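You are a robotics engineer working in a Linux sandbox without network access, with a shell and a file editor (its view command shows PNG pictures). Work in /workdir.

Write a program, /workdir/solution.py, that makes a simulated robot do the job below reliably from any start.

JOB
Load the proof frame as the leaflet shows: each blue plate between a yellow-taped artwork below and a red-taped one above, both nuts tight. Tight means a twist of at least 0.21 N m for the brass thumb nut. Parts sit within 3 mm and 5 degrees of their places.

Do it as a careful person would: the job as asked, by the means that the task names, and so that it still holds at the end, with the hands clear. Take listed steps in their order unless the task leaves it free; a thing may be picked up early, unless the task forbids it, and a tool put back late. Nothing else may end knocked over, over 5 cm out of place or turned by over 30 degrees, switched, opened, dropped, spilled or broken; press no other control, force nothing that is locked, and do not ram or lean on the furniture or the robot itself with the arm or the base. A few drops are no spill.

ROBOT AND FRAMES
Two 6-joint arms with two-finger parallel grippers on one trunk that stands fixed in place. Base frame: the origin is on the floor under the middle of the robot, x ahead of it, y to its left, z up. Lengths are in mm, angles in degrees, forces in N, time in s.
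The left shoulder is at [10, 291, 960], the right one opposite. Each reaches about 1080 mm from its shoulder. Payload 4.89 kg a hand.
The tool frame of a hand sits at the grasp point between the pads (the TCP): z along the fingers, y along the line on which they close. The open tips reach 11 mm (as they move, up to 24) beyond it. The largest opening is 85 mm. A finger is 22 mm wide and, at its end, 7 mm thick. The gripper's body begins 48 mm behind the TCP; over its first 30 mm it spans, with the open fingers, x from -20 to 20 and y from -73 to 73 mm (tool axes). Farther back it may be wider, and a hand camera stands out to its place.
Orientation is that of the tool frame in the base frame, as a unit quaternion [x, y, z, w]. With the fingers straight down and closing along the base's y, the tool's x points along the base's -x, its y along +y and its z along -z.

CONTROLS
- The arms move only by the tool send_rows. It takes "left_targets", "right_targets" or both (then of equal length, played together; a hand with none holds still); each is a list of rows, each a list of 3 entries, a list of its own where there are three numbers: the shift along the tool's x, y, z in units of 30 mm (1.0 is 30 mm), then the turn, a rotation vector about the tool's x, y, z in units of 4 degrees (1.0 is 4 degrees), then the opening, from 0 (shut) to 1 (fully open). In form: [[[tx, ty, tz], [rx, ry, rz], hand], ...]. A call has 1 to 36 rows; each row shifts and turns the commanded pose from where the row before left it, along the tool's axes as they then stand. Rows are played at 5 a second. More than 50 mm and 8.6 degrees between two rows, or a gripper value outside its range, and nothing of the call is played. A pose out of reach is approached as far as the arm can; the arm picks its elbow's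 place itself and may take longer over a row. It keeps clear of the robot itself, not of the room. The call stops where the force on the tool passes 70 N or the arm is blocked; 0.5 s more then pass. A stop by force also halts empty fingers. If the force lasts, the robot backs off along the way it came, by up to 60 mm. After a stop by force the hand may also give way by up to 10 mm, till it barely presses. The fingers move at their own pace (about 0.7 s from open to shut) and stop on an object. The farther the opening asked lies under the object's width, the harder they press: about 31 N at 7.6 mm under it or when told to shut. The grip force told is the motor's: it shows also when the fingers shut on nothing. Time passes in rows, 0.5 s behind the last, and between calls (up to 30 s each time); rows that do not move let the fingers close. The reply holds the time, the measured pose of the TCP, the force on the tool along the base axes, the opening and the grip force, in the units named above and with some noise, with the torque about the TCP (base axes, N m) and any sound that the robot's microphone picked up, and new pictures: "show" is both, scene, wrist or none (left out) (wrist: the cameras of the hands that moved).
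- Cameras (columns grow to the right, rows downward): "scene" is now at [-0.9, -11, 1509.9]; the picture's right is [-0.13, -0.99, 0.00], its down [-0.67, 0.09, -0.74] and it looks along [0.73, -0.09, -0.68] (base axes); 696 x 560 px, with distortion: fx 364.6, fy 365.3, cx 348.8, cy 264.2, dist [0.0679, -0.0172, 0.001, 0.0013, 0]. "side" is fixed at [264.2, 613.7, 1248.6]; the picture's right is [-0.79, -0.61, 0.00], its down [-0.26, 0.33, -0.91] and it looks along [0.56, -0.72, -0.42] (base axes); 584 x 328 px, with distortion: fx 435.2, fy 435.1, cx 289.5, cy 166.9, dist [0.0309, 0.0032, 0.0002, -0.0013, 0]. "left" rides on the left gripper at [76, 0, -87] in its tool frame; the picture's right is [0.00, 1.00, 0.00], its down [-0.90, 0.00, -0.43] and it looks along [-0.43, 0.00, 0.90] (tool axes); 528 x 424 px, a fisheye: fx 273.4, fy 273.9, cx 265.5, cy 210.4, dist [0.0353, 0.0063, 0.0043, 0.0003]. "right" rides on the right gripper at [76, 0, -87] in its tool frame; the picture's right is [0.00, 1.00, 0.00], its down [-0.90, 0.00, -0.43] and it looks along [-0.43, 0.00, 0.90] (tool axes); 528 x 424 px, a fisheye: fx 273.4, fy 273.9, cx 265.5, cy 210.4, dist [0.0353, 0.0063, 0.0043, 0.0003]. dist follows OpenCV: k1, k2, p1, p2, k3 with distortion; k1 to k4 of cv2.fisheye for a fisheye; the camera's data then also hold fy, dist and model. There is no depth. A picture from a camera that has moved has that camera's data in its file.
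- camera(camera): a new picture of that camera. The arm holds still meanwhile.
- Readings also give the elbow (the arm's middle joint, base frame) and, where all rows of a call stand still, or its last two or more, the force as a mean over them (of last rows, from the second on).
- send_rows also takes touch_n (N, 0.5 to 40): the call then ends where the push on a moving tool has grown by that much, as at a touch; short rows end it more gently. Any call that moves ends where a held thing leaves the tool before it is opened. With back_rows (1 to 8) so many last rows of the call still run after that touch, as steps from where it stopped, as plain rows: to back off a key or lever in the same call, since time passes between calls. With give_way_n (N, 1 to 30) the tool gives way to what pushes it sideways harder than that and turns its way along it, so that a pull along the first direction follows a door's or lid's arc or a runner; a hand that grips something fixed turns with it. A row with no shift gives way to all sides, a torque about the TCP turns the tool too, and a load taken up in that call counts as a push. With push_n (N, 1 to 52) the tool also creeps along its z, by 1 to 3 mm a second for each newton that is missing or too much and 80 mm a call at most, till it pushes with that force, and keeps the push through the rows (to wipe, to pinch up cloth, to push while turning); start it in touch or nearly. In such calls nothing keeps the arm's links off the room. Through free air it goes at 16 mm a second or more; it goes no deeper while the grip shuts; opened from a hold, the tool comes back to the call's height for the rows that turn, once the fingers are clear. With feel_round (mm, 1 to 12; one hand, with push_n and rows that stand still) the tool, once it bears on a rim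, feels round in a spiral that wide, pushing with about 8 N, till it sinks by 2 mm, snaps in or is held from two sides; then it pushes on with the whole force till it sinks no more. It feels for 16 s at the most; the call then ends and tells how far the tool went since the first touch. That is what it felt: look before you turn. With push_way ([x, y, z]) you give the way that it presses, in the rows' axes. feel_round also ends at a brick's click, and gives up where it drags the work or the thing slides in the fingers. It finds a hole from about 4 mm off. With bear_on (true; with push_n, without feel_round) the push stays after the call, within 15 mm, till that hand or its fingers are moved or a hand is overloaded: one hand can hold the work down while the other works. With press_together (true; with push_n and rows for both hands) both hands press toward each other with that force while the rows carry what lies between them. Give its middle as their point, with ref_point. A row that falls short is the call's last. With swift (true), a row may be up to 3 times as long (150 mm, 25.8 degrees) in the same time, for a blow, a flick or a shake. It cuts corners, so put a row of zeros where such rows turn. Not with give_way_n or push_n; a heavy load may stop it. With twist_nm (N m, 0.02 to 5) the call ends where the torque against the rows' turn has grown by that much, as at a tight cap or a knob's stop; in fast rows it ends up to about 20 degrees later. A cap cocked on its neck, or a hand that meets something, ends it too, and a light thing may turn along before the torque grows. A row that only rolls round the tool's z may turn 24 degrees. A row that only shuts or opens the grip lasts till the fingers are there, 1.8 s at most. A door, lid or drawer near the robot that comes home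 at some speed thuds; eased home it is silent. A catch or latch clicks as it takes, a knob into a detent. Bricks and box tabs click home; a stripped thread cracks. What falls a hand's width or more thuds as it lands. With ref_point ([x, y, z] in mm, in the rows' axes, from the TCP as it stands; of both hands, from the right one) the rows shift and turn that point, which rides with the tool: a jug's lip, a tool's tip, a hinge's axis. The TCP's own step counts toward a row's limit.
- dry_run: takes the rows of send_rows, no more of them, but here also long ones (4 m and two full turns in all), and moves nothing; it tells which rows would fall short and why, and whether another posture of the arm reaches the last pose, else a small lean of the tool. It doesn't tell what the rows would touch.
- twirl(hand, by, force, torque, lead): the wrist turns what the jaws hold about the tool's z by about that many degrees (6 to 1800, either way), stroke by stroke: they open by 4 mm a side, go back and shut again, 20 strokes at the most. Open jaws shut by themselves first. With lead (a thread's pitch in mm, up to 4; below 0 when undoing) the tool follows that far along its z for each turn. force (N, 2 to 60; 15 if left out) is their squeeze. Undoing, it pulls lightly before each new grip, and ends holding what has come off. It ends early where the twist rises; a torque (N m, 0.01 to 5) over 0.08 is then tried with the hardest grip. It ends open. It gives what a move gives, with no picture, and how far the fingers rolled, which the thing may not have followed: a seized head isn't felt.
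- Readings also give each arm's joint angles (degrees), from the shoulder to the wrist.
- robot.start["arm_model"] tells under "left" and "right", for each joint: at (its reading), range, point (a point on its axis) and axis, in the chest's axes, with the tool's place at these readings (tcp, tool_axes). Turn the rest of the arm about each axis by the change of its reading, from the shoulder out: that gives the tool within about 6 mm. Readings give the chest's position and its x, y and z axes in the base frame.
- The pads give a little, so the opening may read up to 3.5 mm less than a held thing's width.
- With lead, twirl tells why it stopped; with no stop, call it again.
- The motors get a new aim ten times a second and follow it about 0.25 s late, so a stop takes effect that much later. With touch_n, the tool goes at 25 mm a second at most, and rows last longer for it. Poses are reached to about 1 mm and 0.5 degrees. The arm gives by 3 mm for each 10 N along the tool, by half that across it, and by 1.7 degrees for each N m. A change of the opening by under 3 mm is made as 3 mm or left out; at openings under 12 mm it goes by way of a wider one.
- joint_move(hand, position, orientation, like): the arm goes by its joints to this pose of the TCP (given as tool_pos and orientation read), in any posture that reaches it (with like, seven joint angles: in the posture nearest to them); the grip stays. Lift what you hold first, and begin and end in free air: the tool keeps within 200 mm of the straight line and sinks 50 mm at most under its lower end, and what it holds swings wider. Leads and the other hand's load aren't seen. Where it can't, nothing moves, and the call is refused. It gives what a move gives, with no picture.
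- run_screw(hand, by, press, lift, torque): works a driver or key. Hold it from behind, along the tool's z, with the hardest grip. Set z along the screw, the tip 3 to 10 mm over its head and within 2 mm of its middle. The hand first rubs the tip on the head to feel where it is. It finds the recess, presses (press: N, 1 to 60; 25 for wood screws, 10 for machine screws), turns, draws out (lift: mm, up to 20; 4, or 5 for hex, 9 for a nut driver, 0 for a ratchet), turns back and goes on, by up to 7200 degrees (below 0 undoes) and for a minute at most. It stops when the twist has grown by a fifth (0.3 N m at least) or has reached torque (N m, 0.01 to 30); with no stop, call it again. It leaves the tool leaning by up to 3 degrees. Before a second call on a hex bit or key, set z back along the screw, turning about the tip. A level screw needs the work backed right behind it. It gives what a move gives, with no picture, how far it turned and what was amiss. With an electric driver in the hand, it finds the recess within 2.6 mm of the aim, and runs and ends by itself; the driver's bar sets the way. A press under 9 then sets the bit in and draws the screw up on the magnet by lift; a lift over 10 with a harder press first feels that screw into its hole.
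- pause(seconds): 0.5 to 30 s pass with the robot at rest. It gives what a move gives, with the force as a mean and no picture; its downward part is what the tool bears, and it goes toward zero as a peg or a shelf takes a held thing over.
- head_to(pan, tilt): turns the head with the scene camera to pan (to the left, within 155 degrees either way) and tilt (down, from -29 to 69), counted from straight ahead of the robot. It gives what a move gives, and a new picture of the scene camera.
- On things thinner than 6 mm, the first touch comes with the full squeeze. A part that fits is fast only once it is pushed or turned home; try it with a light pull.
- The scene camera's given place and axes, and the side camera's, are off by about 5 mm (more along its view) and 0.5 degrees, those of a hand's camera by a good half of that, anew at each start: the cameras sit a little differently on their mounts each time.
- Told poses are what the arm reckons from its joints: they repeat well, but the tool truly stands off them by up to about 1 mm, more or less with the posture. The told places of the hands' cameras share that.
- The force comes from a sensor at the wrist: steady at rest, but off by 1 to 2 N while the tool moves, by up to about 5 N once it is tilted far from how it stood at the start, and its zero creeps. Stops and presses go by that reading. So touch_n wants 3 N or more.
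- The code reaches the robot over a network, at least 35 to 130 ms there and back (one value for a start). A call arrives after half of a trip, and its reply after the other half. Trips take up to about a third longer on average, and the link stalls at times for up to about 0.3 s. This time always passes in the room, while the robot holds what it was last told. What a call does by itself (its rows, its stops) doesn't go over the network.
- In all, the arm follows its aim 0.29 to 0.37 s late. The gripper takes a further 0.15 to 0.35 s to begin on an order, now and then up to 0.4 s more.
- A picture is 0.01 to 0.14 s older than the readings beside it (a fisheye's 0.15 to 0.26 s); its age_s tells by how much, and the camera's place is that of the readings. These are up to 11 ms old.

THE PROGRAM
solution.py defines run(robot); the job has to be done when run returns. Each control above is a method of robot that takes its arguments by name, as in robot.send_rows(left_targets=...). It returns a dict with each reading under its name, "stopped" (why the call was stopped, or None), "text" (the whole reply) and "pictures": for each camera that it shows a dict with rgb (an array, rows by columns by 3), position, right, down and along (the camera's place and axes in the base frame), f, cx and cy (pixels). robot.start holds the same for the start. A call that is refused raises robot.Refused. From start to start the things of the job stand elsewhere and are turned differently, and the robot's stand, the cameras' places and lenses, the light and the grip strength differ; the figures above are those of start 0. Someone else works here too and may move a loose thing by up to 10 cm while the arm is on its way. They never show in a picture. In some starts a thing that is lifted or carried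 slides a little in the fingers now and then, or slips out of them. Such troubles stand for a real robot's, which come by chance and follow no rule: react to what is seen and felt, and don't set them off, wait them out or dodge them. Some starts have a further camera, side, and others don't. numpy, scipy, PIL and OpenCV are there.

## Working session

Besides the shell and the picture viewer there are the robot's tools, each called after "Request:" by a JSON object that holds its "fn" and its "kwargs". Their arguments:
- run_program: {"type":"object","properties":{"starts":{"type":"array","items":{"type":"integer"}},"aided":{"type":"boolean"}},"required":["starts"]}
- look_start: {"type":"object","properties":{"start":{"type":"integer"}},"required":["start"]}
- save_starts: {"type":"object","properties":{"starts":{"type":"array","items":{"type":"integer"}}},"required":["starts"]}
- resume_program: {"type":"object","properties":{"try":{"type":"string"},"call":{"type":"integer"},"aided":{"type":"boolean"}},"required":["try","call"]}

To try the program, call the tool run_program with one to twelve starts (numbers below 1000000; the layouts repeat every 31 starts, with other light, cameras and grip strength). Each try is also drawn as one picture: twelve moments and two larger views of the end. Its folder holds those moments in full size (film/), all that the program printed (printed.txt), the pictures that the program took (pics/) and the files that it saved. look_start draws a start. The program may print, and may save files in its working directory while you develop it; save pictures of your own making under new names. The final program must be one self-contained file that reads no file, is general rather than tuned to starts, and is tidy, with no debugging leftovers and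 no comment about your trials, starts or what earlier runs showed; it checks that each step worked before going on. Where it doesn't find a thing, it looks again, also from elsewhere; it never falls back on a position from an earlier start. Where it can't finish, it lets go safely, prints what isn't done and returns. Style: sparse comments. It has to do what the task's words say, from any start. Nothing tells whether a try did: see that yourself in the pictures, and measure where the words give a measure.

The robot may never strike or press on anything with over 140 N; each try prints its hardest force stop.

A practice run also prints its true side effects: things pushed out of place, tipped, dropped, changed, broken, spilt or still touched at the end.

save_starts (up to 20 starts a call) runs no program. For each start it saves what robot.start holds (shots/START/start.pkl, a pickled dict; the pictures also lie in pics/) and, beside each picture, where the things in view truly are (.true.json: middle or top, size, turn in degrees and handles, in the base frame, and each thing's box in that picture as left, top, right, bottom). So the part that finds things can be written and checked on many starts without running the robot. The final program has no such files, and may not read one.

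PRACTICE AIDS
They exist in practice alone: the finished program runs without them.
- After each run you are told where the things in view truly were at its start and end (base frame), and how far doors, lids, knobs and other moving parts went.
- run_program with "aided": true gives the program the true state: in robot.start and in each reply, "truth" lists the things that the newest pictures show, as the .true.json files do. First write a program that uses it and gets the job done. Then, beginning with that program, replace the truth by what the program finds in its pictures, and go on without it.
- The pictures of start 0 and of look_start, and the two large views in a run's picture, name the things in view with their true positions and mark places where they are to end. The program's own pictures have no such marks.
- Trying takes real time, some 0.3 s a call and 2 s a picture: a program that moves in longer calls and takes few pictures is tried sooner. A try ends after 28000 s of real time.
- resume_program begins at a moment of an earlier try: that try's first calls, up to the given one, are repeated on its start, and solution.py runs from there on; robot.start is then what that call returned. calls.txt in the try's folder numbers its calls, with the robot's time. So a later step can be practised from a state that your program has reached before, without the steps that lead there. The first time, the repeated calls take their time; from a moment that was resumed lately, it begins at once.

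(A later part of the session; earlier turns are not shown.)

Request:
{"fn": "run_program", "kwargs": {"starts": [0,1,3,6,7,9,11,13], "aided": true}}

```text
start 0: the program crashed; ended at 7 s after 4 calls; force stops 0; side effects: none; picture: runs/007_start0/film.png
truly, at the start (base frame, mm): proof frame base middle [812.0, -187.0, 771.0], turned -85.0 degrees; yellow-taped lower artwork middle [696.0, 200.0, 755.0], turned -92.0 degrees; red-taped upper artwork middle [925.0, 184.0, 755.0], turned -91.0 degrees; small blue test plate middle [812.0, 167.0, 754.0], turned -94.0 degrees; register pin middle [700.0, 27.0, 757.0], turned -90.0 degrees; register pin middle [700.0, -18.0, 757.0], turned -90.0 degrees; yellow-taped lower artwork middle [908.0, -485.0, 755.0], turned -89.0 degrees; red-taped upper artwork middle [821.0, -502.0, 755.0], turned -88.0 degrees; small blue test plate middle [723.0, -485.0, 754.0], turned -90.0 degrees; register pin middle [700.0, -63.0, 757.0], turned -90.0 degrees; register pin middle [700.0, -108.0, 757.0], turned -90.0 degrees; orange light meter middle [658.0, -408.0, 750.0], turned -165.0 degrees; clear pressure lid middle [940.0, -150.0, 758.0], turned -90.0 degrees; brass thumb nut middle [680.0, -185.0, 747.0], turned 160.0 degrees; brass thumb nut middle [686.0, -337.0, 747.0], turned -113.0 degrees
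truly, at the end (base frame, mm): proof frame base middle [812.0, -187.0, 771.0], turned -85.0 degrees; yellow-taped lower artwork middle [696.0, 200.0, 755.0], turned -92.0 degrees; red-taped upper artwork middle [925.0, 184.0, 755.0], turned -91.0 degrees; small blue test plate middle [812.0, 167.0, 754.0], turned -94.0 degrees; register pin middle [700.0, 27.0, 757.0], turned -90.0 degrees; register pin middle [700.0, -18.0, 757.0], turned -90.0 degrees; yellow-taped lower artwork middle [908.0, -485.0, 755.0], turned -89.0 degrees; red-taped upper artwork middle [821.0, -502.0, 755.0], turned -88.0 degrees; small blue test plate middle [723.0, -485.0, 754.0], turned -90.0 degrees; register pin middle [700.0, -63.0, 757.0], turned -90.0 degrees; register pin middle [700.0, -108.0, 757.0], turned -90.0 degrees; orange light meter middle [658.0, -408.0, 750.0], turned -165.0 degrees; clear pressure lid middle [940.0, -150.0, 758.0], turned -90.0 degrees; brass thumb nut middle [680.0, -185.0, 747.0], turned 160.0 degrees; brass thumb nut middle [686.0, -337.0, 747.0], turned -113.0 degrees; red mesh tin middle [755.0, 690.0, 749.0], turned -90.0 degrees
go left [ 450.  500. 1000.] err [-0.2 -0.7 -0.2] [-0.2 -0.1  0. ] F [0.6, 0.3, -0.9] M [-0.03, 0.08, -0.02] op 85.2 0.1 t 2.7
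go right [ 330. -330.  800.] err [0.4 0.  0.1] [0. 0. 0.] F [0.0, 0.3, 0.1] M [-0.04, -0.01, 0.0] op 85.2 0.0 t 5.3
go right [ 500. -330. 1000.] err [-0.4 -0.2 -0.3] [0.  0.1 0. ] F [-0.5, 0.3, 0.0] M [-0.05, -0.07, 0.0] op 85.2 0.1 t 7.3
Traceback (most recent call last):
  File "solution.py", line 89, in run
    view(h,[lid[0]-120,lid[1]+sg*250,1000],0,'survey')
    ~~~~^^^^^^^^^^^^^^^^^^^^^^^^^^^^^^^^^^^^^^^^^^^^^^
  File "solution.py", line 78, in view
    R=ok_pose(h,p,yaw,ymin,extra)
  File "solution.py", line 66, in ok_pose
    W,d=wrist(h,np.array(p,float),R)
        ~~~~~^^^^^^^^^^^^^^^^^^^^^^^
  File "solution.py", line 59, in wrist
    return W,np.hypot((w1[:2]-[60,420*s])@f,w1[2]-960)
                      ~~~~~~~~~~~~~~~~~~~^~
ValueError: matmul: Input operand 1 has a mismatch in its core dimension 0, with gufunc signature (n?,k),(k,m?)->(n?,m?) (size 3 is different from 2)

start 1: the program crashed; ended at 7 s after 4 calls; force stops 0; side effects: none; picture: runs/007_start1/film.png
truly, at the start (base frame, mm): proof frame base middle [811.0, -115.0, 771.0], turned 88.0 degrees; yellow-taped lower artwork middle [672.0, 204.0, 755.0], turned -87.0 degrees; red-taped upper artwork middle [905.0, 185.0, 755.0], turned -90.0 degrees; small blue test plate middle [813.0, 206.0, 754.0], turned -90.0 degrees; register pin middle [700.0, 27.0, 757.0], turned -90.0 degrees; register pin middle [700.0, -18.0, 757.0], turned -90.0 degrees; yellow-taped lower artwork middle [894.0, -501.0, 755.0], turned -85.0 degrees; red-taped upper artwork middle [805.0, -485.0, 755.0], turned -90.0 degrees; small blue test plate middle [725.0, -466.0, 754.0], turned -92.0 degrees; register pin middle [700.0, -63.0, 757.0], turned -90.0 degrees; register pin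 middle [700.0, -108.0, 757.0], turned -90.0 degrees; orange light meter middle [649.0, -81.0, 750.0], turned -91.0 degrees; clear pressure lid middle [940.0, -150.0, 758.0], turned -90.0 degrees; brass thumb nut middle [674.0, -280.0, 747.0], turned -61.0 degrees; brass thumb nut middle [708.0, -357.0, 747.0], turned -88.0 degrees
truly, at the end (base frame, mm): proof frame base middle [811.0, -115.0, 771.0], turned 88.0 degrees; yellow-taped lower artwork middle [672.0, 204.0, 755.0], turned -87.0 degrees; red-taped upper artwork middle [905.0, 185.0, 755.0], turned -90.0 degrees; small blue test plate middle [813.0, 206.0, 754.0], turned -90.0 degrees; register pin middle [700.0, 27.0, 757.0], turned -90.0 degrees; register pin middle [700.0, -18.0, 757.0], turned -90.0 degrees; yellow-taped lower artwork middle [894.0, -501.0, 755.0], turned -85.0 degrees; red-taped upper artwork middle [805.0, -485.0, 755.0], turned -90.0 degrees; small blue test plate middle [725.0, -466.0, 754.0], turned -92.0 degrees; register pin middle [700.0, -63.0, 757.0], turned -90.0 degrees; register pin middle [700.0, -108.0, 757.0], turned -90.0 degrees; orange light meter middle [649.0, -81.0, 750.0], turned -91.0 degrees; clear pressure lid middle [940.0, -150.0, 758.0], turned -90.0 degrees; brass thumb nut middle [674.0, -280.0, 747.0], turned -61.0 degrees; brass thumb nut middle [708.0, -357.0, 747.0], turned -88.0 degrees; red mesh tin middle [755.0, 690.0, 749.0], turned -90.0 degrees
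go left [ 450.  500. 1000.] err [-0.8  0.  -0.1] [-0.3 -0.1  0. ] F [0.3, 0.1, 1.4] M [-0.02, 0.05, 0.01] op 85.2 0.1 t 2.5
go right [ 330. -330.  800.] err [-0.7  0.6  0.5] [0. 0. 0.] F [0.0, -0.2, -0.1] M [0.03, 0.0, 0.0] op 85.2 0.1 t 5.2
go right [ 500. -330. 1000.] err [ 0.3 -0.1 -0.1] [0.  0.1 0. ] F [0.3, 0.7, -0.3] M [-0.11, 0.04, -0.01] op 85.2 0.1 t 7.2
Traceback (most recent call last):
  File "solution.py", line 89, in run
    view(h,[lid[0]-120,lid[1]+sg*250,1000],0,'survey')
    ~~~~^^^^^^^^^^^^^^^^^^^^^^^^^^^^^^^^^^^^^^^^^^^^^^
  File "solution.py", line 78, in view
    R=ok_pose(h,p,yaw,ymin,extra)
  File "solution.py", line 66, in ok_pose
    W,d=wrist(h,np.array(p,float),R)
        ~~~~~^^^^^^^^^^^^^^^^^^^^^^^
  File "solution.py", line 59, in wrist
    return W,np.hypot((w1[:2]-[60,420*s])@f,w1[2]-960)
                      ~~~~~~~~~~~~~~~~~~~^~
ValueError: matmul: Input operand 1 has a mismatch in its core dimension 0, with gufunc signature (n?,k),(k,m?)->(n?,m?) (size 3 is different from 2)

start 3: the program crashed; ended at 7 s after 4 calls; force stops 0; side effects: none; picture: runs/007_start3/film.png
truly, at the start (base frame, mm): proof frame base middle [833.0, -79.0, 771.0], turned -93.0 degrees; yellow-taped lower artwork middle [695.0, 176.0, 753.0], turned -86.0 degrees; red-taped upper artwork middle [1019.0, 221.0, 741.0], turned -125.0 degrees; small blue test plate middle [805.0, 247.0, 754.0], turned -89.0 degrees; register pin middle [700.0, 77.0, 757.0], turned -90.0 degrees; register pin middle [700.0, 32.0, 757.0], turned -90.0 degrees; yellow-taped lower artwork middle [933.0, -449.0, 755.0], turned -81.0 degrees; red-taped upper artwork middle [824.0, -378.0, 753.0], turned -87.0 degrees; small blue test plate middle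 [666.0, -448.0, 754.0], turned -91.0 degrees; register pin middle [700.0, -13.0, 757.0], turned -90.0 degrees; register pin middle [700.0, -58.0, 757.0], turned -90.0 degrees; orange light meter middle [660.0, -17.0, 750.0], turned 157.0 degrees; clear pressure lid middle [940.0, -100.0, 758.0], turned -90.0 degrees; brass thumb nut middle [655.0, -86.0, 747.0], turned -79.0 degrees; brass thumb nut middle [673.0, -284.0, 747.0], turned 84.0 degrees
truly, at the end (base frame, mm): proof frame base middle [833.0, -79.0, 771.0], turned -93.0 degrees; yellow-taped lower artwork middle [695.0, 176.0, 753.0], turned -86.0 degrees; red-taped upper artwork middle [1019.0, 221.0, 741.0], turned -125.0 degrees; small blue test plate middle [805.0, 247.0, 754.0], turned -89.0 degrees; register pin middle [700.0, 77.0, 757.0], turned -90.0 degrees; register pin middle [700.0, 32.0, 757.0], turned -90.0 degrees; yellow-taped lower artwork middle [933.0, -449.0, 755.0], turned -81.0 degrees; red-taped upper artwork middle [824.0, -378.0, 753.0], turned -87.0 degrees; small blue test plate middle [666.0, -448.0, 754.0], turned -91.0 degrees; register pin middle [700.0, -13.0, 757.0], turned -90.0 degrees; register pin middle [700.0, -58.0, 757.0], turned -90.0 degrees; orange light meter middle [660.0, -17.0, 750.0], turned 157.0 degrees; clear pressure lid middle [940.0, -100.0, 758.0], turned -90.0 degrees; brass thumb nut middle [655.0, -86.0, 747.0], turned -79.0 degrees; brass thumb nut middle [673.0, -284.0, 747.0], turned 84.0 degrees
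go left [ 450.  500. 1000.] err [-1.1 -0.5 -0.9] [-0.2 -0.1  0. ] F [0.2, -0.5, -0.3] M [0.08, 0.02, 0.0] op 85.2 0.0 t 2.5
go right [ 330. -330.  800.] err [ 0.1 -0.2  0.2] [0.1 0.  0. ] F [0.2, -0.1, -0.5] M [0.01, 0.03, 0.01] op 85.2 0.0 t 5.3
go right [ 500. -330. 1000.] err [-0.2  0.7 -0.5] [0.1 0.1 0. ] F [-0.9, -0.4, -1.1] M [0.04, -0.13, 0.0] op 85.2 0.1 t 7.4
Traceback (most recent call last):
  File "solution.py", line 89, in run
    view(h,[lid[0]-120,lid[1]+sg*250,1000],0,'survey')
    ~~~~^^^^^^^^^^^^^^^^^^^^^^^^^^^^^^^^^^^^^^^^^^^^^^
  File "solution.py", line 78, in view
    R=ok_pose(h,p,yaw,ymin,extra)
  File "solution.py", line 66, in ok_pose
    W,d=wrist(h,np.array(p,float),R)
        ~~~~~^^^^^^^^^^^^^^^^^^^^^^^
  File "solution.py", line 59, in wrist
    return W,np.hypot((w1[:2]-[60,420*s])@f,w1[2]-960)
                      ~~~~~~~~~~~~~~~~~~~^~
ValueError: matmul: Input operand 1 has a mismatch in its core dimension 0, with gufunc signature (n?,k),(k,m?)->(n?,m?) (size 3 is different from 2)

start 6: the program crashed; ended at 8 s after 4 calls; force stops 0; side effects: none; picture: runs/007_start6/film.png
truly, at the start (base frame, mm): proof frame base middle [868.0, -230.0, 771.0], turned -91.0 degrees; yellow-taped lower artwork middle [744.0, 150.0, 755.0], turned -95.0 degrees; red-taped upper artwork middle [955.0, 135.0, 755.0], turned -90.0 degrees; small blue test plate middle [845.0, 75.0, 752.0], turned -95.0 degrees; register pin middle [750.0, -23.0, 757.0], turned -90.0 degrees; register pin middle [750.0, -68.0, 757.0], turned -90.0 degrees; yellow-taped lower artwork middle [955.0, -535.0, 755.0], turned -90.0 degrees; red-taped upper artwork middle [880.0, -555.0, 755.0], turned -92.0 degrees; small blue test plate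 middle [740.0, -551.0, 754.0], turned -92.0 degrees; register pin middle [750.0, -113.0, 757.0], turned -90.0 degrees; register pin middle [750.0, -158.0, 757.0], turned -90.0 degrees; orange light meter middle [769.0, -235.0, 750.0], turned -79.0 degrees; clear pressure lid middle [990.0, -200.0, 758.0], turned -90.0 degrees; brass thumb nut middle [772.0, -300.0, 747.0], turned 63.0 degrees; brass thumb nut middle [725.0, -380.0, 747.0], turned 154.0 degrees
truly, at the end (base frame, mm): proof frame base middle [868.0, -230.0, 771.0], turned -91.0 degrees; yellow-taped lower artwork middle [744.0, 150.0, 755.0], turned -95.0 degrees; red-taped upper artwork middle [955.0, 135.0, 755.0], turned -90.0 degrees; small blue test plate middle [845.0, 75.0, 752.0], turned -95.0 degrees; register pin middle [750.0, -23.0, 757.0], turned -90.0 degrees; register pin middle [750.0, -68.0, 757.0], turned -90.0 degrees; yellow-taped lower artwork middle [955.0, -535.0, 755.0], turned -90.0 degrees; red-taped upper artwork middle [880.0, -555.0, 755.0], turned -92.0 degrees; small blue test plate middle [740.0, -551.0, 754.0], turned -92.0 degrees; register pin middle [750.0, -113.0, 757.0], turned -90.0 degrees; register pin middle [750.0, -158.0, 757.0], turned -90.0 degrees; orange light meter middle [769.0, -235.0, 750.0], turned -79.0 degrees; clear pressure lid middle [990.0, -200.0, 758.0], turned -90.0 degrees; brass thumb nut middle [772.0, -300.0, 747.0], turned 63.0 degrees; brass thumb nut middle [725.0, -380.0, 747.0], turned 154.0 degrees
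go left [ 450.  500. 1000.] err [-0.8  0.9 -0.7] [-0.1 -0.1  0. ] F [0.3, -0.5, -0.4] M [0.07, 0.04, -0.01] op 85.2 0.1 t 3.1
go right [ 330. -330.  800.] err [-0.8 -0.4  0.5] [ 0.  -0.1  0. ] F [0.2, 0.0, 0.4] M [0.01, 0.03, -0.01] op 85.2 0.0 t 5.7
go right [ 500. -330. 1000.] err [ 0.9  0.  -0.8] [0. 0. 0.] F [-0.3, 0.3, 0.4] M [-0.05, -0.05, 0.02] op 85.2 0.1 t 8.0
Traceback (most recent call last):
  File "solution.py", line 89, in run
    view(h,[lid[0]-120,lid[1]+sg*250,1000],0,'survey')
    ~~~~^^^^^^^^^^^^^^^^^^^^^^^^^^^^^^^^^^^^^^^^^^^^^^
  File "solution.py", line 78, in view
    R=ok_pose(h,p,yaw,ymin,extra)
  File "solution.py", line 66, in ok_pose
    W,d=wrist(h,np.array(p,float),R)
        ~~~~~^^^^^^^^^^^^^^^^^^^^^^^
  File "solution.py", line 59, in wrist
    return W,np.hypot((w1[:2]-[60,420*s])@f,w1[2]-960)
                      ~~~~~~~~~~~~~~~~~~~^~
ValueError: matmul: Input operand 1 has a mismatch in its core dimension 0, with gufunc signature (n?,k),(k,m?)->(n?,m?) (size 3 is different from 2)

start 7: the program crashed; ended at 7 s after 4 calls; force stops 0; side effects: none; picture: runs/007_start7/film.png
truly, at the start (base frame, mm): proof frame base middle [814.0, -168.0, 771.0], turned -86.0 degrees; yellow-taped lower artwork middle [733.0, 172.0, 755.0], turned -90.0 degrees; red-taped upper artwork middle [959.0, 202.0, 751.0], turned -91.0 degrees; small blue test plate middle [805.0, 185.0, 754.0], turned -90.0 degrees; register pin middle [700.0, 27.0, 757.0], turned -90.0 degrees; register pin middle [700.0, -18.0, 757.0], turned -90.0 degrees; yellow-taped lower artwork middle [906.0, -469.0, 755.0], turned -93.0 degrees; red-taped upper artwork middle [805.0, -485.0, 755.0], turned -90.0 degrees; small blue test plate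 middle [727.0, -499.0, 754.0], turned -92.0 degrees; register pin middle [700.0, -63.0, 757.0], turned -90.0 degrees; register pin middle [700.0, -108.0, 757.0], turned -90.0 degrees; orange light meter middle [683.0, -338.0, 750.0], turned 155.0 degrees; clear pressure lid middle [940.0, -150.0, 758.0], turned -90.0 degrees; brass thumb nut middle [704.0, -245.0, 747.0], turned -107.0 degrees; brass thumb nut middle [707.0, -196.0, 747.0], turned -86.0 degrees
truly, at the end (base frame, mm): proof frame base middle [814.0, -168.0, 771.0], turned -86.0 degrees; yellow-taped lower artwork middle [733.0, 172.0, 755.0], turned -90.0 degrees; red-taped upper artwork middle [959.0, 202.0, 751.0], turned -91.0 degrees; small blue test plate middle [805.0, 185.0, 754.0], turned -90.0 degrees; register pin middle [700.0, 27.0, 757.0], turned -90.0 degrees; register pin middle [700.0, -18.0, 757.0], turned -90.0 degrees; yellow-taped lower artwork middle [906.0, -469.0, 755.0], turned -93.0 degrees; red-taped upper artwork middle [805.0, -485.0, 755.0], turned -90.0 degrees; small blue test plate middle [727.0, -499.0, 754.0], turned -92.0 degrees; register pin middle [700.0, -63.0, 757.0], turned -90.0 degrees; register pin middle [700.0, -108.0, 757.0], turned -90.0 degrees; orange light meter middle [683.0, -338.0, 750.0], turned 155.0 degrees; clear pressure lid middle [940.0, -150.0, 758.0], turned -90.0 degrees; brass thumb nut middle [704.0, -245.0, 747.0], turned -107.0 degrees; brass thumb nut middle [707.0, -196.0, 747.0], turned -86.0 degrees; red mesh tin middle [755.0, 690.0, 749.0], turned -90.0 degrees
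go left [ 450.  500. 1000.] err [-0.7  0.  -0.5] [-0.3  0.  -0.1] F [-0.3, 0.2, 0.3] M [-0.02, -0.05, 0.03] op 85.2 0.1 t 2.3
go right [ 330. -330.  800.] err [-0.1  0.3  0.8] [-0.1 -0.1  0. ] F [0.0, -0.4, -0.1] M [0.09, 0.01, 0.02] op 85.2 0.0 t 5.2
go right [ 500. -330. 1000.] err [ 0.5 -0.1 -0.8] [-0.1  0.   0. ] F [-0.2, -0.1, -0.4] M [0.02, -0.03, 0.0] op 85.2 0.1 t 7.3
Traceback (most recent call last):
  File "solution.py", line 89, in run
    view(h,[lid[0]-120,lid[1]+sg*250,1000],0,'survey')
    ~~~~^^^^^^^^^^^^^^^^^^^^^^^^^^^^^^^^^^^^^^^^^^^^^^
  File "solution.py", line 78, in view
    R=ok_pose(h,p,yaw,ymin,extra)
  File "solution.py", line 66, in ok_pose
    W,d=wrist(h,np.array(p,float),R)
        ~~~~~^^^^^^^^^^^^^^^^^^^^^^^
  File "solution.py", line 59, in wrist
    return W,np.hypot((w1[:2]-[60,420*s])@f,w1[2]-960)
                      ~~~~~~~~~~~~~~~~~~~^~
ValueError: matmul: Input operand 1 has a mismatch in its core dimension 0, with gufunc signature (n?,k),(k,m?)->(n?,m?) (size 3 is different from 2)

start 9: the program crashed; ended at 7 s after 4 calls; force stops 0; side effects: none; picture: runs/007_start9/film.png
truly, at the start (base frame, mm): proof frame base middle [882.0, -67.0, 771.0], turned -90.0 degrees; yellow-taped lower artwork middle [749.0, 254.0, 755.0], turned -88.0 degrees; red-taped upper artwork middle [955.0, 235.0, 755.0], turned -90.0 degrees; small blue test plate middle [870.0, 252.0, 754.0], turned -88.0 degrees; register pin middle [750.0, 77.0, 757.0], turned -90.0 degrees; register pin middle [750.0, 32.0, 757.0], turned -90.0 degrees; yellow-taped lower artwork middle [937.0, -449.0, 755.0], turned -87.0 degrees; red-taped upper artwork middle [856.0, -417.0, 755.0], turned -88.0 degrees; small blue test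 plate middle [778.0, -452.0, 754.0], turned -91.0 degrees; register pin middle [750.0, -13.0, 757.0], turned -90.0 degrees; register pin middle [750.0, -58.0, 757.0], turned -90.0 degrees; orange light meter middle [767.0, -207.0, 750.0], turned 79.0 degrees; clear pressure lid middle [990.0, -100.0, 758.0], turned -90.0 degrees; brass thumb nut middle [747.0, -102.0, 747.0], turned 62.0 degrees; brass thumb nut middle [714.0, -266.0, 747.0], turned -142.0 degrees
truly, at the end (base frame, mm): proof frame base middle [882.0, -67.0, 771.0], turned -90.0 degrees; yellow-taped lower artwork middle [749.0, 254.0, 755.0], turned -88.0 degrees; red-taped upper artwork middle [955.0, 235.0, 755.0], turned -90.0 degrees; small blue test plate middle [870.0, 252.0, 754.0], turned -88.0 degrees; register pin middle [750.0, 77.0, 757.0], turned -90.0 degrees; register pin middle [750.0, 32.0, 757.0], turned -90.0 degrees; yellow-taped lower artwork middle [937.0, -449.0, 755.0], turned -87.0 degrees; red-taped upper artwork middle [856.0, -417.0, 755.0], turned -88.0 degrees; small blue test plate middle [778.0, -452.0, 754.0], turned -91.0 degrees; register pin middle [750.0, -13.0, 757.0], turned -90.0 degrees; register pin middle [750.0, -58.0, 757.0], turned -90.0 degrees; orange light meter middle [767.0, -207.0, 750.0], turned 79.0 degrees; clear pressure lid middle [990.0, -100.0, 758.0], turned -90.0 degrees; brass thumb nut middle [747.0, -102.0, 747.0], turned 62.0 degrees; brass thumb nut middle [714.0, -266.0, 747.0], turned -142.0 degrees
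go left [ 450.  500. 1000.] err [-0.7 -0.4  0.1] [-0.2  0.   0.1] F [0.2, -0.8, -0.3] M [0.12, 0.0, 0.0] op 85.2 0.0 t 2.3
go right [ 330. -330.  800.] err [-0.3 -0.3  0.5] [0. 0. 0.] F [-0.5, 0.8, -0.2] M [-0.1, -0.07, 0.01] op 85.2 0.1 t 4.8
go right [ 500. -330. 1000.] err [ 0.2  0.5 -1.1] [0.  0.1 0. ] F [-1.7, 0.3, 0.0] M [-0.04, -0.27, -0.01] op 85.2 0.0 t 6.8
Traceback (most recent call last):
  File "solution.py", line 89, in run
    view(h,[lid[0]-120,lid[1]+sg*250,1000],0,'survey')
    ~~~~^^^^^^^^^^^^^^^^^^^^^^^^^^^^^^^^^^^^^^^^^^^^^^
  File "solution.py", line 78, in view
    R=ok_pose(h,p,yaw,ymin,extra)
  File "solution.py", line 66, in ok_pose
    W,d=wrist(h,np.array(p,float),R)
        ~~~~~^^^^^^^^^^^^^^^^^^^^^^^
  File "solution.py", line 59, in wrist
    return W,np.hypot((w1[:2]-[60,420*s])@f,w1[2]-960)
                      ~~~~~~~~~~~~~~~~~~~^~
ValueError: matmul: Input operand 1 has a mismatch in its core dimension 0, with gufunc signature (n?,k),(k,m?)->(n?,m?) (size 3 is different from 2)

start 11: the program crashed; ended at 7 s after 4 calls; force stops 0; side effects: none; picture: runs/007_start11/film.png
truly, at the start (base frame, mm): proof frame base middle [821.0, -279.0, 771.0], turned -94.0 degrees; yellow-taped lower artwork middle [745.0, 67.0, 755.0], turned -88.0 degrees; red-taped upper artwork middle [991.0, 59.0, 741.0], turned -92.0 degrees; small blue test plate middle [820.0, 70.0, 754.0], turned -88.0 degrees; register pin middle [700.0, -73.0, 757.0], turned -90.0 degrees; register pin middle [700.0, -118.0, 757.0], turned -90.0 degrees; yellow-taped lower artwork middle [976.0, -563.0, 741.0], turned -90.0 degrees; red-taped upper artwork middle [860.0, -600.0, 755.0], turned -91.0 degrees; small blue test plate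 middle [673.0, -561.0, 754.0], turned -101.0 degrees; register pin middle [700.0, -163.0, 757.0], turned -90.0 degrees; register pin middle [700.0, -208.0, 757.0], turned -90.0 degrees; orange light meter middle [647.0, -332.0, 750.0], turned -5.0 degrees; clear pressure lid middle [940.0, -250.0, 758.0], turned -90.0 degrees; brass thumb nut middle [712.0, -330.0, 747.0], turned -94.0 degrees; brass thumb nut middle [668.0, -412.0, 747.0], turned 158.0 degrees
truly, at the end (base frame, mm): proof frame base middle [821.0, -279.0, 771.0], turned -94.0 degrees; yellow-taped lower artwork middle [745.0, 67.0, 755.0], turned -88.0 degrees; red-taped upper artwork middle [991.0, 59.0, 741.0], turned -92.0 degrees; small blue test plate middle [820.0, 70.0, 754.0], turned -88.0 degrees; register pin middle [700.0, -73.0, 757.0], turned -90.0 degrees; register pin middle [700.0, -118.0, 757.0], turned -90.0 degrees; yellow-taped lower artwork middle [976.0, -563.0, 741.0], turned -90.0 degrees; red-taped upper artwork middle [860.0, -600.0, 755.0], turned -91.0 degrees; small blue test plate middle [673.0, -561.0, 754.0], turned -101.0 degrees; register pin middle [700.0, -163.0, 757.0], turned -90.0 degrees; register pin middle [700.0, -208.0, 757.0], turned -90.0 degrees; orange light meter middle [647.0, -332.0, 750.0], turned -5.0 degrees; clear pressure lid middle [940.0, -250.0, 758.0], turned -90.0 degrees; brass thumb nut middle [712.0, -330.0, 747.0], turned -94.0 degrees; brass thumb nut middle [668.0, -412.0, 747.0], turned 158.0 degrees; red mesh tin middle [755.0, 590.0, 749.0], turned -90.0 degrees
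go left [ 450.  500. 1000.] err [-0.6  0.4 -0.3] [-0.2 -0.1  0. ] F [0.2, -0.3, 0.3] M [0.04, 0.04, -0.01] op 85.2 0.0 t 2.5
go right [ 330. -330.  800.] err [-0.7  0.2  0.5] [0. 0. 0.] F [0.1, 0.3, 0.2] M [-0.04, -0.01, 0.01] op 85.2 0.1 t 5.0
go right [ 500. -330. 1000.] err [ 0.3 -0.2 -0.3] [0.  0.1 0. ] F [0.1, 0.0, -0.1] M [0.02, 0.03, -0.01] op 85.2 0.0 t 7.1
Traceback (most recent call last):
  File "solution.py", line 89, in run
    view(h,[lid[0]-120,lid[1]+sg*250,1000],0,'survey')
    ~~~~^^^^^^^^^^^^^^^^^^^^^^^^^^^^^^^^^^^^^^^^^^^^^^
  File "solution.py", line 78, in view
    R=ok_pose(h,p,yaw,ymin,extra)
  File "solution.py", line 66, in ok_pose
    W,d=wrist(h,np.array(p,float),R)
        ~~~~~^^^^^^^^^^^^^^^^^^^^^^^
  File "solution.py", line 59, in wrist
    return W,np.hypot((w1[:2]-[60,420*s])@f,w1[2]-960)
                      ~~~~~~~~~~~~~~~~~~~^~
ValueError: matmul: Input operand 1 has a mismatch in its core dimension 0, with gufunc signature (n?,k),(k,m?)->(n?,m?) (size 3 is different from 2)

start 13: the program crashed; ended at 7 s after 4 calls; force stops 0; side effects: none; picture: runs/007_start13/film.png
truly, at the start (base frame, mm): proof frame base middle [823.0, -138.0, 771.0], turned -92.0 degrees; yellow-taped lower artwork middle [689.0, 206.0, 755.0], turned -89.0 degrees; red-taped upper artwork middle [893.0, 164.0, 755.0], turned -89.0 degrees; small blue test plate middle [811.0, 168.0, 754.0], turned -90.0 degrees; register pin middle [700.0, 27.0, 757.0], turned -90.0 degrees; register pin middle [700.0, -18.0, 757.0], turned -90.0 degrees; yellow-taped lower artwork middle [926.0, -503.0, 755.0], turned -92.0 degrees; red-taped upper artwork middle [821.0, -497.0, 755.0], turned -90.0 degrees; small blue test plate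 middle [691.0, -505.0, 754.0], turned -81.0 degrees; register pin middle [700.0, -63.0, 757.0], turned -90.0 degrees; register pin middle [700.0, -108.0, 757.0], turned -90.0 degrees; orange light meter middle [657.0, -237.0, 750.0], turned -58.0 degrees; clear pressure lid middle [940.0, -150.0, 758.0], turned -90.0 degrees; brass thumb nut middle [701.0, -163.0, 747.0], turned -46.0 degrees; brass thumb nut middle [726.0, -380.0, 747.0], turned -96.0 degrees
truly, at the end (base frame, mm): proof frame base middle [823.0, -138.0, 771.0], turned -92.0 degrees; yellow-taped lower artwork middle [689.0, 206.0, 755.0], turned -89.0 degrees; red-taped upper artwork middle [893.0, 164.0, 755.0], turned -89.0 degrees; small blue test plate middle [811.0, 168.0, 754.0], turned -90.0 degrees; register pin middle [700.0, 27.0, 757.0], turned -90.0 degrees; register pin middle [700.0, -18.0, 757.0], turned -90.0 degrees; yellow-taped lower artwork middle [926.0, -503.0, 755.0], turned -92.0 degrees; red-taped upper artwork middle [821.0, -497.0, 755.0], turned -90.0 degrees; small blue test plate middle [691.0, -505.0, 754.0], turned -81.0 degrees; register pin middle [700.0, -63.0, 757.0], turned -90.0 degrees; register pin middle [700.0, -108.0, 757.0], turned -90.0 degrees; orange light meter middle [657.0, -237.0, 750.0], turned -58.0 degrees; clear pressure lid middle [940.0, -150.0, 758.0], turned -90.0 degrees; brass thumb nut middle [701.0, -163.0, 747.0], turned -46.0 degrees; brass thumb nut middle [726.0, -380.0, 747.0], turned -96.0 degrees; red mesh tin middle [755.0, 690.0, 749.0], turned -90.0 degrees
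go left [ 450.  500. 1000.] err [-0.4 -0.5  0.3] [-0.3 -0.1  0.1] F [-0.3, -0.1, 0.6] M [0.02, -0.05, 0.0] op 85.1 0.0 t 2.3
go right [ 330. -330.  800.] err [ 0.4 -0.3 -0.1] [0. 0. 0.] F [-0.1, -0.1, 0.5] M [0.02, -0.01, -0.02] op 85.1 0.1 t 4.9
go right [ 500. -330. 1000.] err [0.7 0.6 0.7] [0.  0.1 0. ] F [-0.2, 0.0, -0.2] M [0.0, -0.04, -0.01] op 85.1 0.1 t 6.8
Traceback (most recent call last):
  File "solution.py", line 89, in run
    view(h,[lid[0]-120,lid[1]+sg*250,1000],0,'survey')
    ~~~~^^^^^^^^^^^^^^^^^^^^^^^^^^^^^^^^^^^^^^^^^^^^^^
  File "solution.py", line 78, in view
    R=ok_pose(h,p,yaw,ymin,extra)
  File "solution.py", line 66, in ok_pose
    W,d=wrist(h,np.array(p,float),R)
        ~~~~~^^^^^^^^^^^^^^^^^^^^^^^
  File "solution.py", line 59, in wrist
    return W,np.hypot((w1[:2]-[60,420*s])@f,w1[2]-960)
                      ~~~~~~~~~~~~~~~~~~~^~
ValueError: matmul: Input operand 1 has a mismatch in its core dimension 0, with gufunc signature (n?,k),(k,m?)->(n?,m?) (size 3 is different from 2)
```

```bash
cd /workdir && ls && cat lib0.py && echo ------- && sed -n '/^def run/,$p' solution.py && echo ---- && cat vt.py truth.py mont.py crop.py
```

```text
crop.py
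lib0.py
mont.py
pics
runs
shots
solution.py
start0
tmp
truth.py
vt.py
import numpy as np, cv2, pickle, time
from scipy.spatial.transform import Rotation as Rot

DOWN = np.diag([-1., 1., -1.])
def rz(d): return Rot.from_euler('z', d, degrees=True).as_matrix()
def ry(d): return Rot.from_euler('y', d, degrees=True).as_matrix()
def rx(d): return Rot.from_euler('x', d, degrees=True).as_matrix()

class Bot:
    def __init__(s, robot):
        s.r = robot; s.last = robot.start
        s.open = {h: min(1, robot.start[h + '_opening'] / 85) for h in ('left', 'right')}
        s.n = 0
    def pose(s, h):
        return np.array(s.last[h + '_tool_pos'], float), Rot.from_quat(s.last[h + '_orientation']).as_matrix()
    def rows(s, p0, R0, p1, R1, op, step=45, turn=8, n=1):
        rv = Rot.from_matrix(R0.T @ R1).as_rotvec(degrees=True)
        n = max(n, int(np.ceil(max(np.linalg.norm(p1 - p0) / step, np.linalg.norm(rv) / turn))))
        out = []; R = R0
        for i in range(n):
            out.append([list(R.T @ (p1 - p0) / n / 30), list(rv / n / 4), op])
            R = R @ Rot.from_rotvec(rv / n, degrees=True).as_matrix()
        return out
    def send(s, h, rows, **kw):
        for i in range(0, len(rows), 36):
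            s.last = s.r.send_rows(**{h + '_targets': rows[i:i + 36]}, **kw)
            if s.last['stopped']:
                print('STOP', s.last['stopped']); break
        return s.last
    def go(s, h, p=None, R=None, op=None, step=45, turn=8, n=1, tail=0, **kw):
        p0, R0 = s.pose(h)
        p = p0 if p is None else np.array(p, float); R = R0 if R is None else R
        if op is not None: s.open[h] = op / 85
        rows = s.rows(p0, R0, p, R, s.open[h], step, turn, n) + [[[0, 0, 0], [0, 0, 0], s.open[h]]] * tail
        r = s.send(h, rows, **kw)
        p1, R1 = s.pose(h)
        print('go', h, p.round(1), 'err', (p1 - p).round(1), np.round(Rot.from_matrix(R1 @ R.T).as_rotvec(degrees=True), 1), 'F', r[h + '_force'], 'M', r[h + '_moment'], 'op', r[h + '_opening'], r[h + '_gripper_force'], 't', r['clock'])
        return r
    def snap(s, cam, name=None):
        r = s.r.camera(camera=cam)
        p = r['pictures'][cam]
        s.n += 1
        if name:
            pickle.dump((p, r.get('truth'), {k: v for k, v in s.last.items() if k not in ('pictures', 'truth')}), open(name + '.pkl', 'wb'))
        return p

def tr(r,name):
    T=r['truth']['things'] if isinstance(r['truth'],dict) else r['truth']
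    return [(t['centre'],t['yaw'],t['tilt'],t['foot_top_z']) for t in T if name in t['name']]
def tip(w): return float(np.interp(w,[0,15,29,40,56,70,85],[23.8,24.2,23.5,22.5,19.8,16.2,10.9]))

def wrist(h,p,R):
    s=1 if h=='left' else -1
    W=p-242*R[:,2]; d=W[:2]-[60,420*s]; r=np.linalg.norm(d)
    a=np.arctan2(d[1],d[0])+s*np.arcsin(134/r)
    f=np.array([np.cos(a),np.sin(a),0]); n=np.array([-f[1],f[0],0])*-s
    ax=np.cross(n,R[:,2]); ax/=np.linalg.norm(ax); ax*=np.sign(ax@f)
    w1=W-100*ax
    return W,np.hypot((w1[:2]-[60,420*s])@f,w1[2]-960)
def lean(v): return Rot.from_rotvec([-v[1],v[0],0],degrees=True).as_matrix()
def ok_pose(h,p,yaw,ymin,extra=(0,0)):
    best=None
    for lx in range(0,-45,-5):
        for ly in range(-40,45,5):
            R=lean((lx+extra[0],ly+extra[1]))@rz(yaw)@DOWN
            W,d=wrist(h,np.array(p,float),R)
            c=np.hypot(lx,ly)
            if d<805 and W[1]>ymin and (best is None or c<best[0]): best=(c,R)
    return best[1]
-------
def run(robot):
    b = Bot(robot)
    T=robot.start['truth']; T=T['things'] if isinstance(T,dict) else T
    def get(n): return [np.array(t['centre']) for t in T if n in t['name']]
    lid=get('lid')[0]; base=get('base')[0]; ymin=lid[1]-265
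    out=[]
    def view(h,p,yaw,tag,extra=(0,0),op=85):
        R=ok_pose(h,p,yaw,ymin,extra)
        p0,R0=b.pose(h)
        if abs(Rot.from_matrix(R@R0.T).magnitude())>2.2: b.go(h,(p0+p)/2,ok_pose(h,(p0+p)/2,0,ymin))
        r=b.go(h,p,R,op=op,tail=3)
        r=robot.camera(camera=h); pic=r['pictures'][h]
        out.append(dict(tag=tag,hand=h,pic=pic,truth=r['truth'],read={k:v for k,v in b.last.items() if k not in ('pictures','truth')}))
    b.go('left',[450,500,1000],DOWN)
    b.go('right',[330,-330,800],DOWN,tail=2)
    r=robot.camera(camera='scene'); out.append(dict(tag='scene',hand=None,pic=r['pictures']['scene'],truth=r['truth'],read=None))
    b.go('right',[500,-330,1000],DOWN)
    for h,sg in (('right',-1),('left',1)):
        view(h,[lid[0]-120,lid[1]+sg*250,1000],0,'survey')
        view(h,[lid[0]-160,lid[1]+sg*60,1000],0,'survey')
        c=base+[0,sg*95 if h=='right' else 120,0]
        for yaw,z,ex in ((0,850,(0,0)),(-90,850,(0,0)),(90,850,(0,0)),(0,930,(0,0)),(0,850,(-20,0)),(-90,850,(0,-20*sg*0-20 if h=='right' else 20))):
            view(h,[c[0],c[1],z],yaw,'cal',ex)
        for t in T:
            p=np.array(t['centre'])
            if 'art' in t['name'] or 'plate' in t['name']:
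                if (p[1]-lid[1])*sg>0: view(h,[min(p[0],lid[0]+40),p[1],845],90 if h=='right' else -90,t['name'],op=68)
        if h=='right':
            for n in ('nut','meter'):
                for p in get(n): view(h,[p[0],p[1],835],0,n,op=50)
            view(h,[lid[0]-240,lid[1]+110,835],0,'pins',op=30)
            view(h,[lid[0]-240,lid[1]+110,835],0,'pins',op=85)
            view(h,[lid[0]-240,lid[1]+110,835],80,'pins',op=85)
            for dy,yaw in ((0,0),(120,0),(-120,0),(0,90)):
                view(h,[lid[0]-10,lid[1]+dy,845],yaw,'lid')
            b.go(h,[700,-330,1000],DOWN); b.go('right',[450,-330,950],DOWN)
    pickle.dump(out,open('data.pkl','wb'))
----
import numpy as np, cv2, json, pickle
from PIL import Image
def load(f):
    f=f.replace('.png','')
    p=json.load(open(f+'.json')); p={k:(np.array(v,float) if isinstance(v,list) else v) for k,v in p.items()}
    p['rgb']=np.array(Image.open(f+'.png').convert('RGB')); return p
def proj(p,P):
    P=np.asarray(P,float); R=np.array([p['right'],p['down'],p['along']]); c=(P-p['position'])@R.T
    d=p['dist']
    if p['model']=='fisheye':
        r=np.hypot(c[...,0],c[...,1])+1e-12; th=np.arctan2(r,c[...,2]); t2=th*th
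        k=th*(1+t2*(d[0]+t2*(d[1]+t2*(d[2]+t2*d[3]))))/r
        x,y=c[...,0]*k,c[...,1]*k
    else:
        a,b=c[...,0]/c[...,2],c[...,1]/c[...,2]; r2=a*a+b*b; k=1+r2*(d[0]+r2*(d[1]+r2*d[4]))
        x=a*k+2*d[2]*a*b+d[3]*(r2+2*a*a); y=b*k+d[2]*(r2+2*b*b)+2*d[3]*a*b
    return np.stack([p['f']*x+p['cx'],p['fy']*y+p['cy']],-1)
def ray(p,uv):
    uv=np.asarray(uv,float); x=(uv[...,0]-p['cx'])/p['f']; y=(uv[...,1]-p['cy'])/p['fy']; d=p['dist']
    if p['model']=='fisheye':
        rd=np.hypot(x,y)+1e-12; th=rd.copy()
        for _ in range(10):
            t2=th*th; th=rd/(1+t2*(d[0]+t2*(d[1]+t2*(d[2]+t2*d[3]))))
        c=np.stack([x/rd*np.sin(th),y/rd*np.sin(th),np.cos(th)],-1)
    else:
        a,b=x.copy(),y.copy()
        for _ in range(15):
            r2=a*a+b*b; k=1+r2*(d[0]+r2*(d[1]+r2*d[4]))
            a,b=(x-2*d[2]*a*b-d[3]*(r2+2*a*a))/k,(y-d[2]*(r2+2*b*b)-2*d[3]*a*b)/k
        c=np.stack([a,b,np.ones_like(a)],-1); c/=np.linalg.norm(c,axis=-1,keepdims=True)
    return c@np.array([p['right'],p['down'],p['along']])
def onz(p,uv,z):
    r=ray(p,uv); return p['position']+r*((z-p['position'][2])/r[...,2])[...,None]
def rect(p,c,yaw,w,h,res=0.25,grid=10,ex=None,ey=None):
    """picture right = part's +x (yaw), picture up = part's +y"""
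    a=np.radians(yaw)
    if ex is None: ex=np.array([np.cos(a),np.sin(a),0]); ey=np.array([-np.sin(a),np.cos(a),0])
    u=np.arange(-w/2,w/2,res); v=np.arange(h/2,-h/2,-res); U,V=np.meshgrid(u,v)
    uv=proj(p,np.array(c)+U[...,None]*ex+V[...,None]*ey).astype(np.float32)
    im=cv2.remap(p['rgb'],uv[...,0],uv[...,1],cv2.INTER_CUBIC)
    if grid:
        for g in np.arange(-int(w/2/grid)*grid,w/2,grid):
            for k in np.arange(-int(h/2/grid)*grid,h/2,grid):
                q=(int(round((g+w/2)/res)),int(round((h/2-k)/res)))
                cv2.circle(im,q,2 if (g%50 or k%50) else 3,(255,0,255) if (g or k) else (0,255,0),-1)
    return im
def save(f,im): Image.fromarray(im).save(f)
def tri(obs):
    A=np.zeros((3,3));b=np.zeros(3)
    for p,uv in obs:
        r=ray(p,uv); M=np.eye(3)-np.outer(r,r); A+=M; b+=M@p['position']
    X=np.linalg.solve(A,b); return X,[np.round(proj(p,X)-uv,1) for p,uv in obs]
import json,pickle
def things(s):
    T={}
    for c in ['scene','left','right','side']:
        try: d=json.load(open(f'shots/{s}/pics/000_{c}.true.json'))
        except: continue
        for t in d['things']:
            T[(t['name'],tuple(t['centre']))]=t
    return [T[k] for k in sorted(T)]
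import sys, numpy as np
from PIL import Image
out=sys.argv[1]; cols=int(sys.argv[2]); s=float(sys.argv[3]); rot=int(sys.argv[4]); fs=sys.argv[5:]
ims=[Image.open(f).convert('RGB').rotate(rot) for f in fs]
ims=[i.resize((int(i.width*s),int(i.height*s)),Image.LANCZOS) for i in ims]
w=max(i.width for i in ims); h=max(i.height for i in ims)
M=Image.new('RGB',(w*cols,h*((len(ims)+cols-1)//cols)))
for k,i in enumerate(ims): M.paste(i,((k%cols)*w,(k//cols)*h))
M.save(out)
import sys
from PIL import Image
f=sys.argv[1]; x0,y0,x1,y1=map(int,sys.argv[2:6]); s=float(sys.argv[6]); out=sys.argv[7] if len(sys.argv)>7 else 'tmp/c.png'
im=Image.open(f).convert('RGB').crop((x0,y0,x1,y1)); im=im.resize((int(im.width*s),int(im.height*s)),Image.LANCZOS); im.save(out)
```

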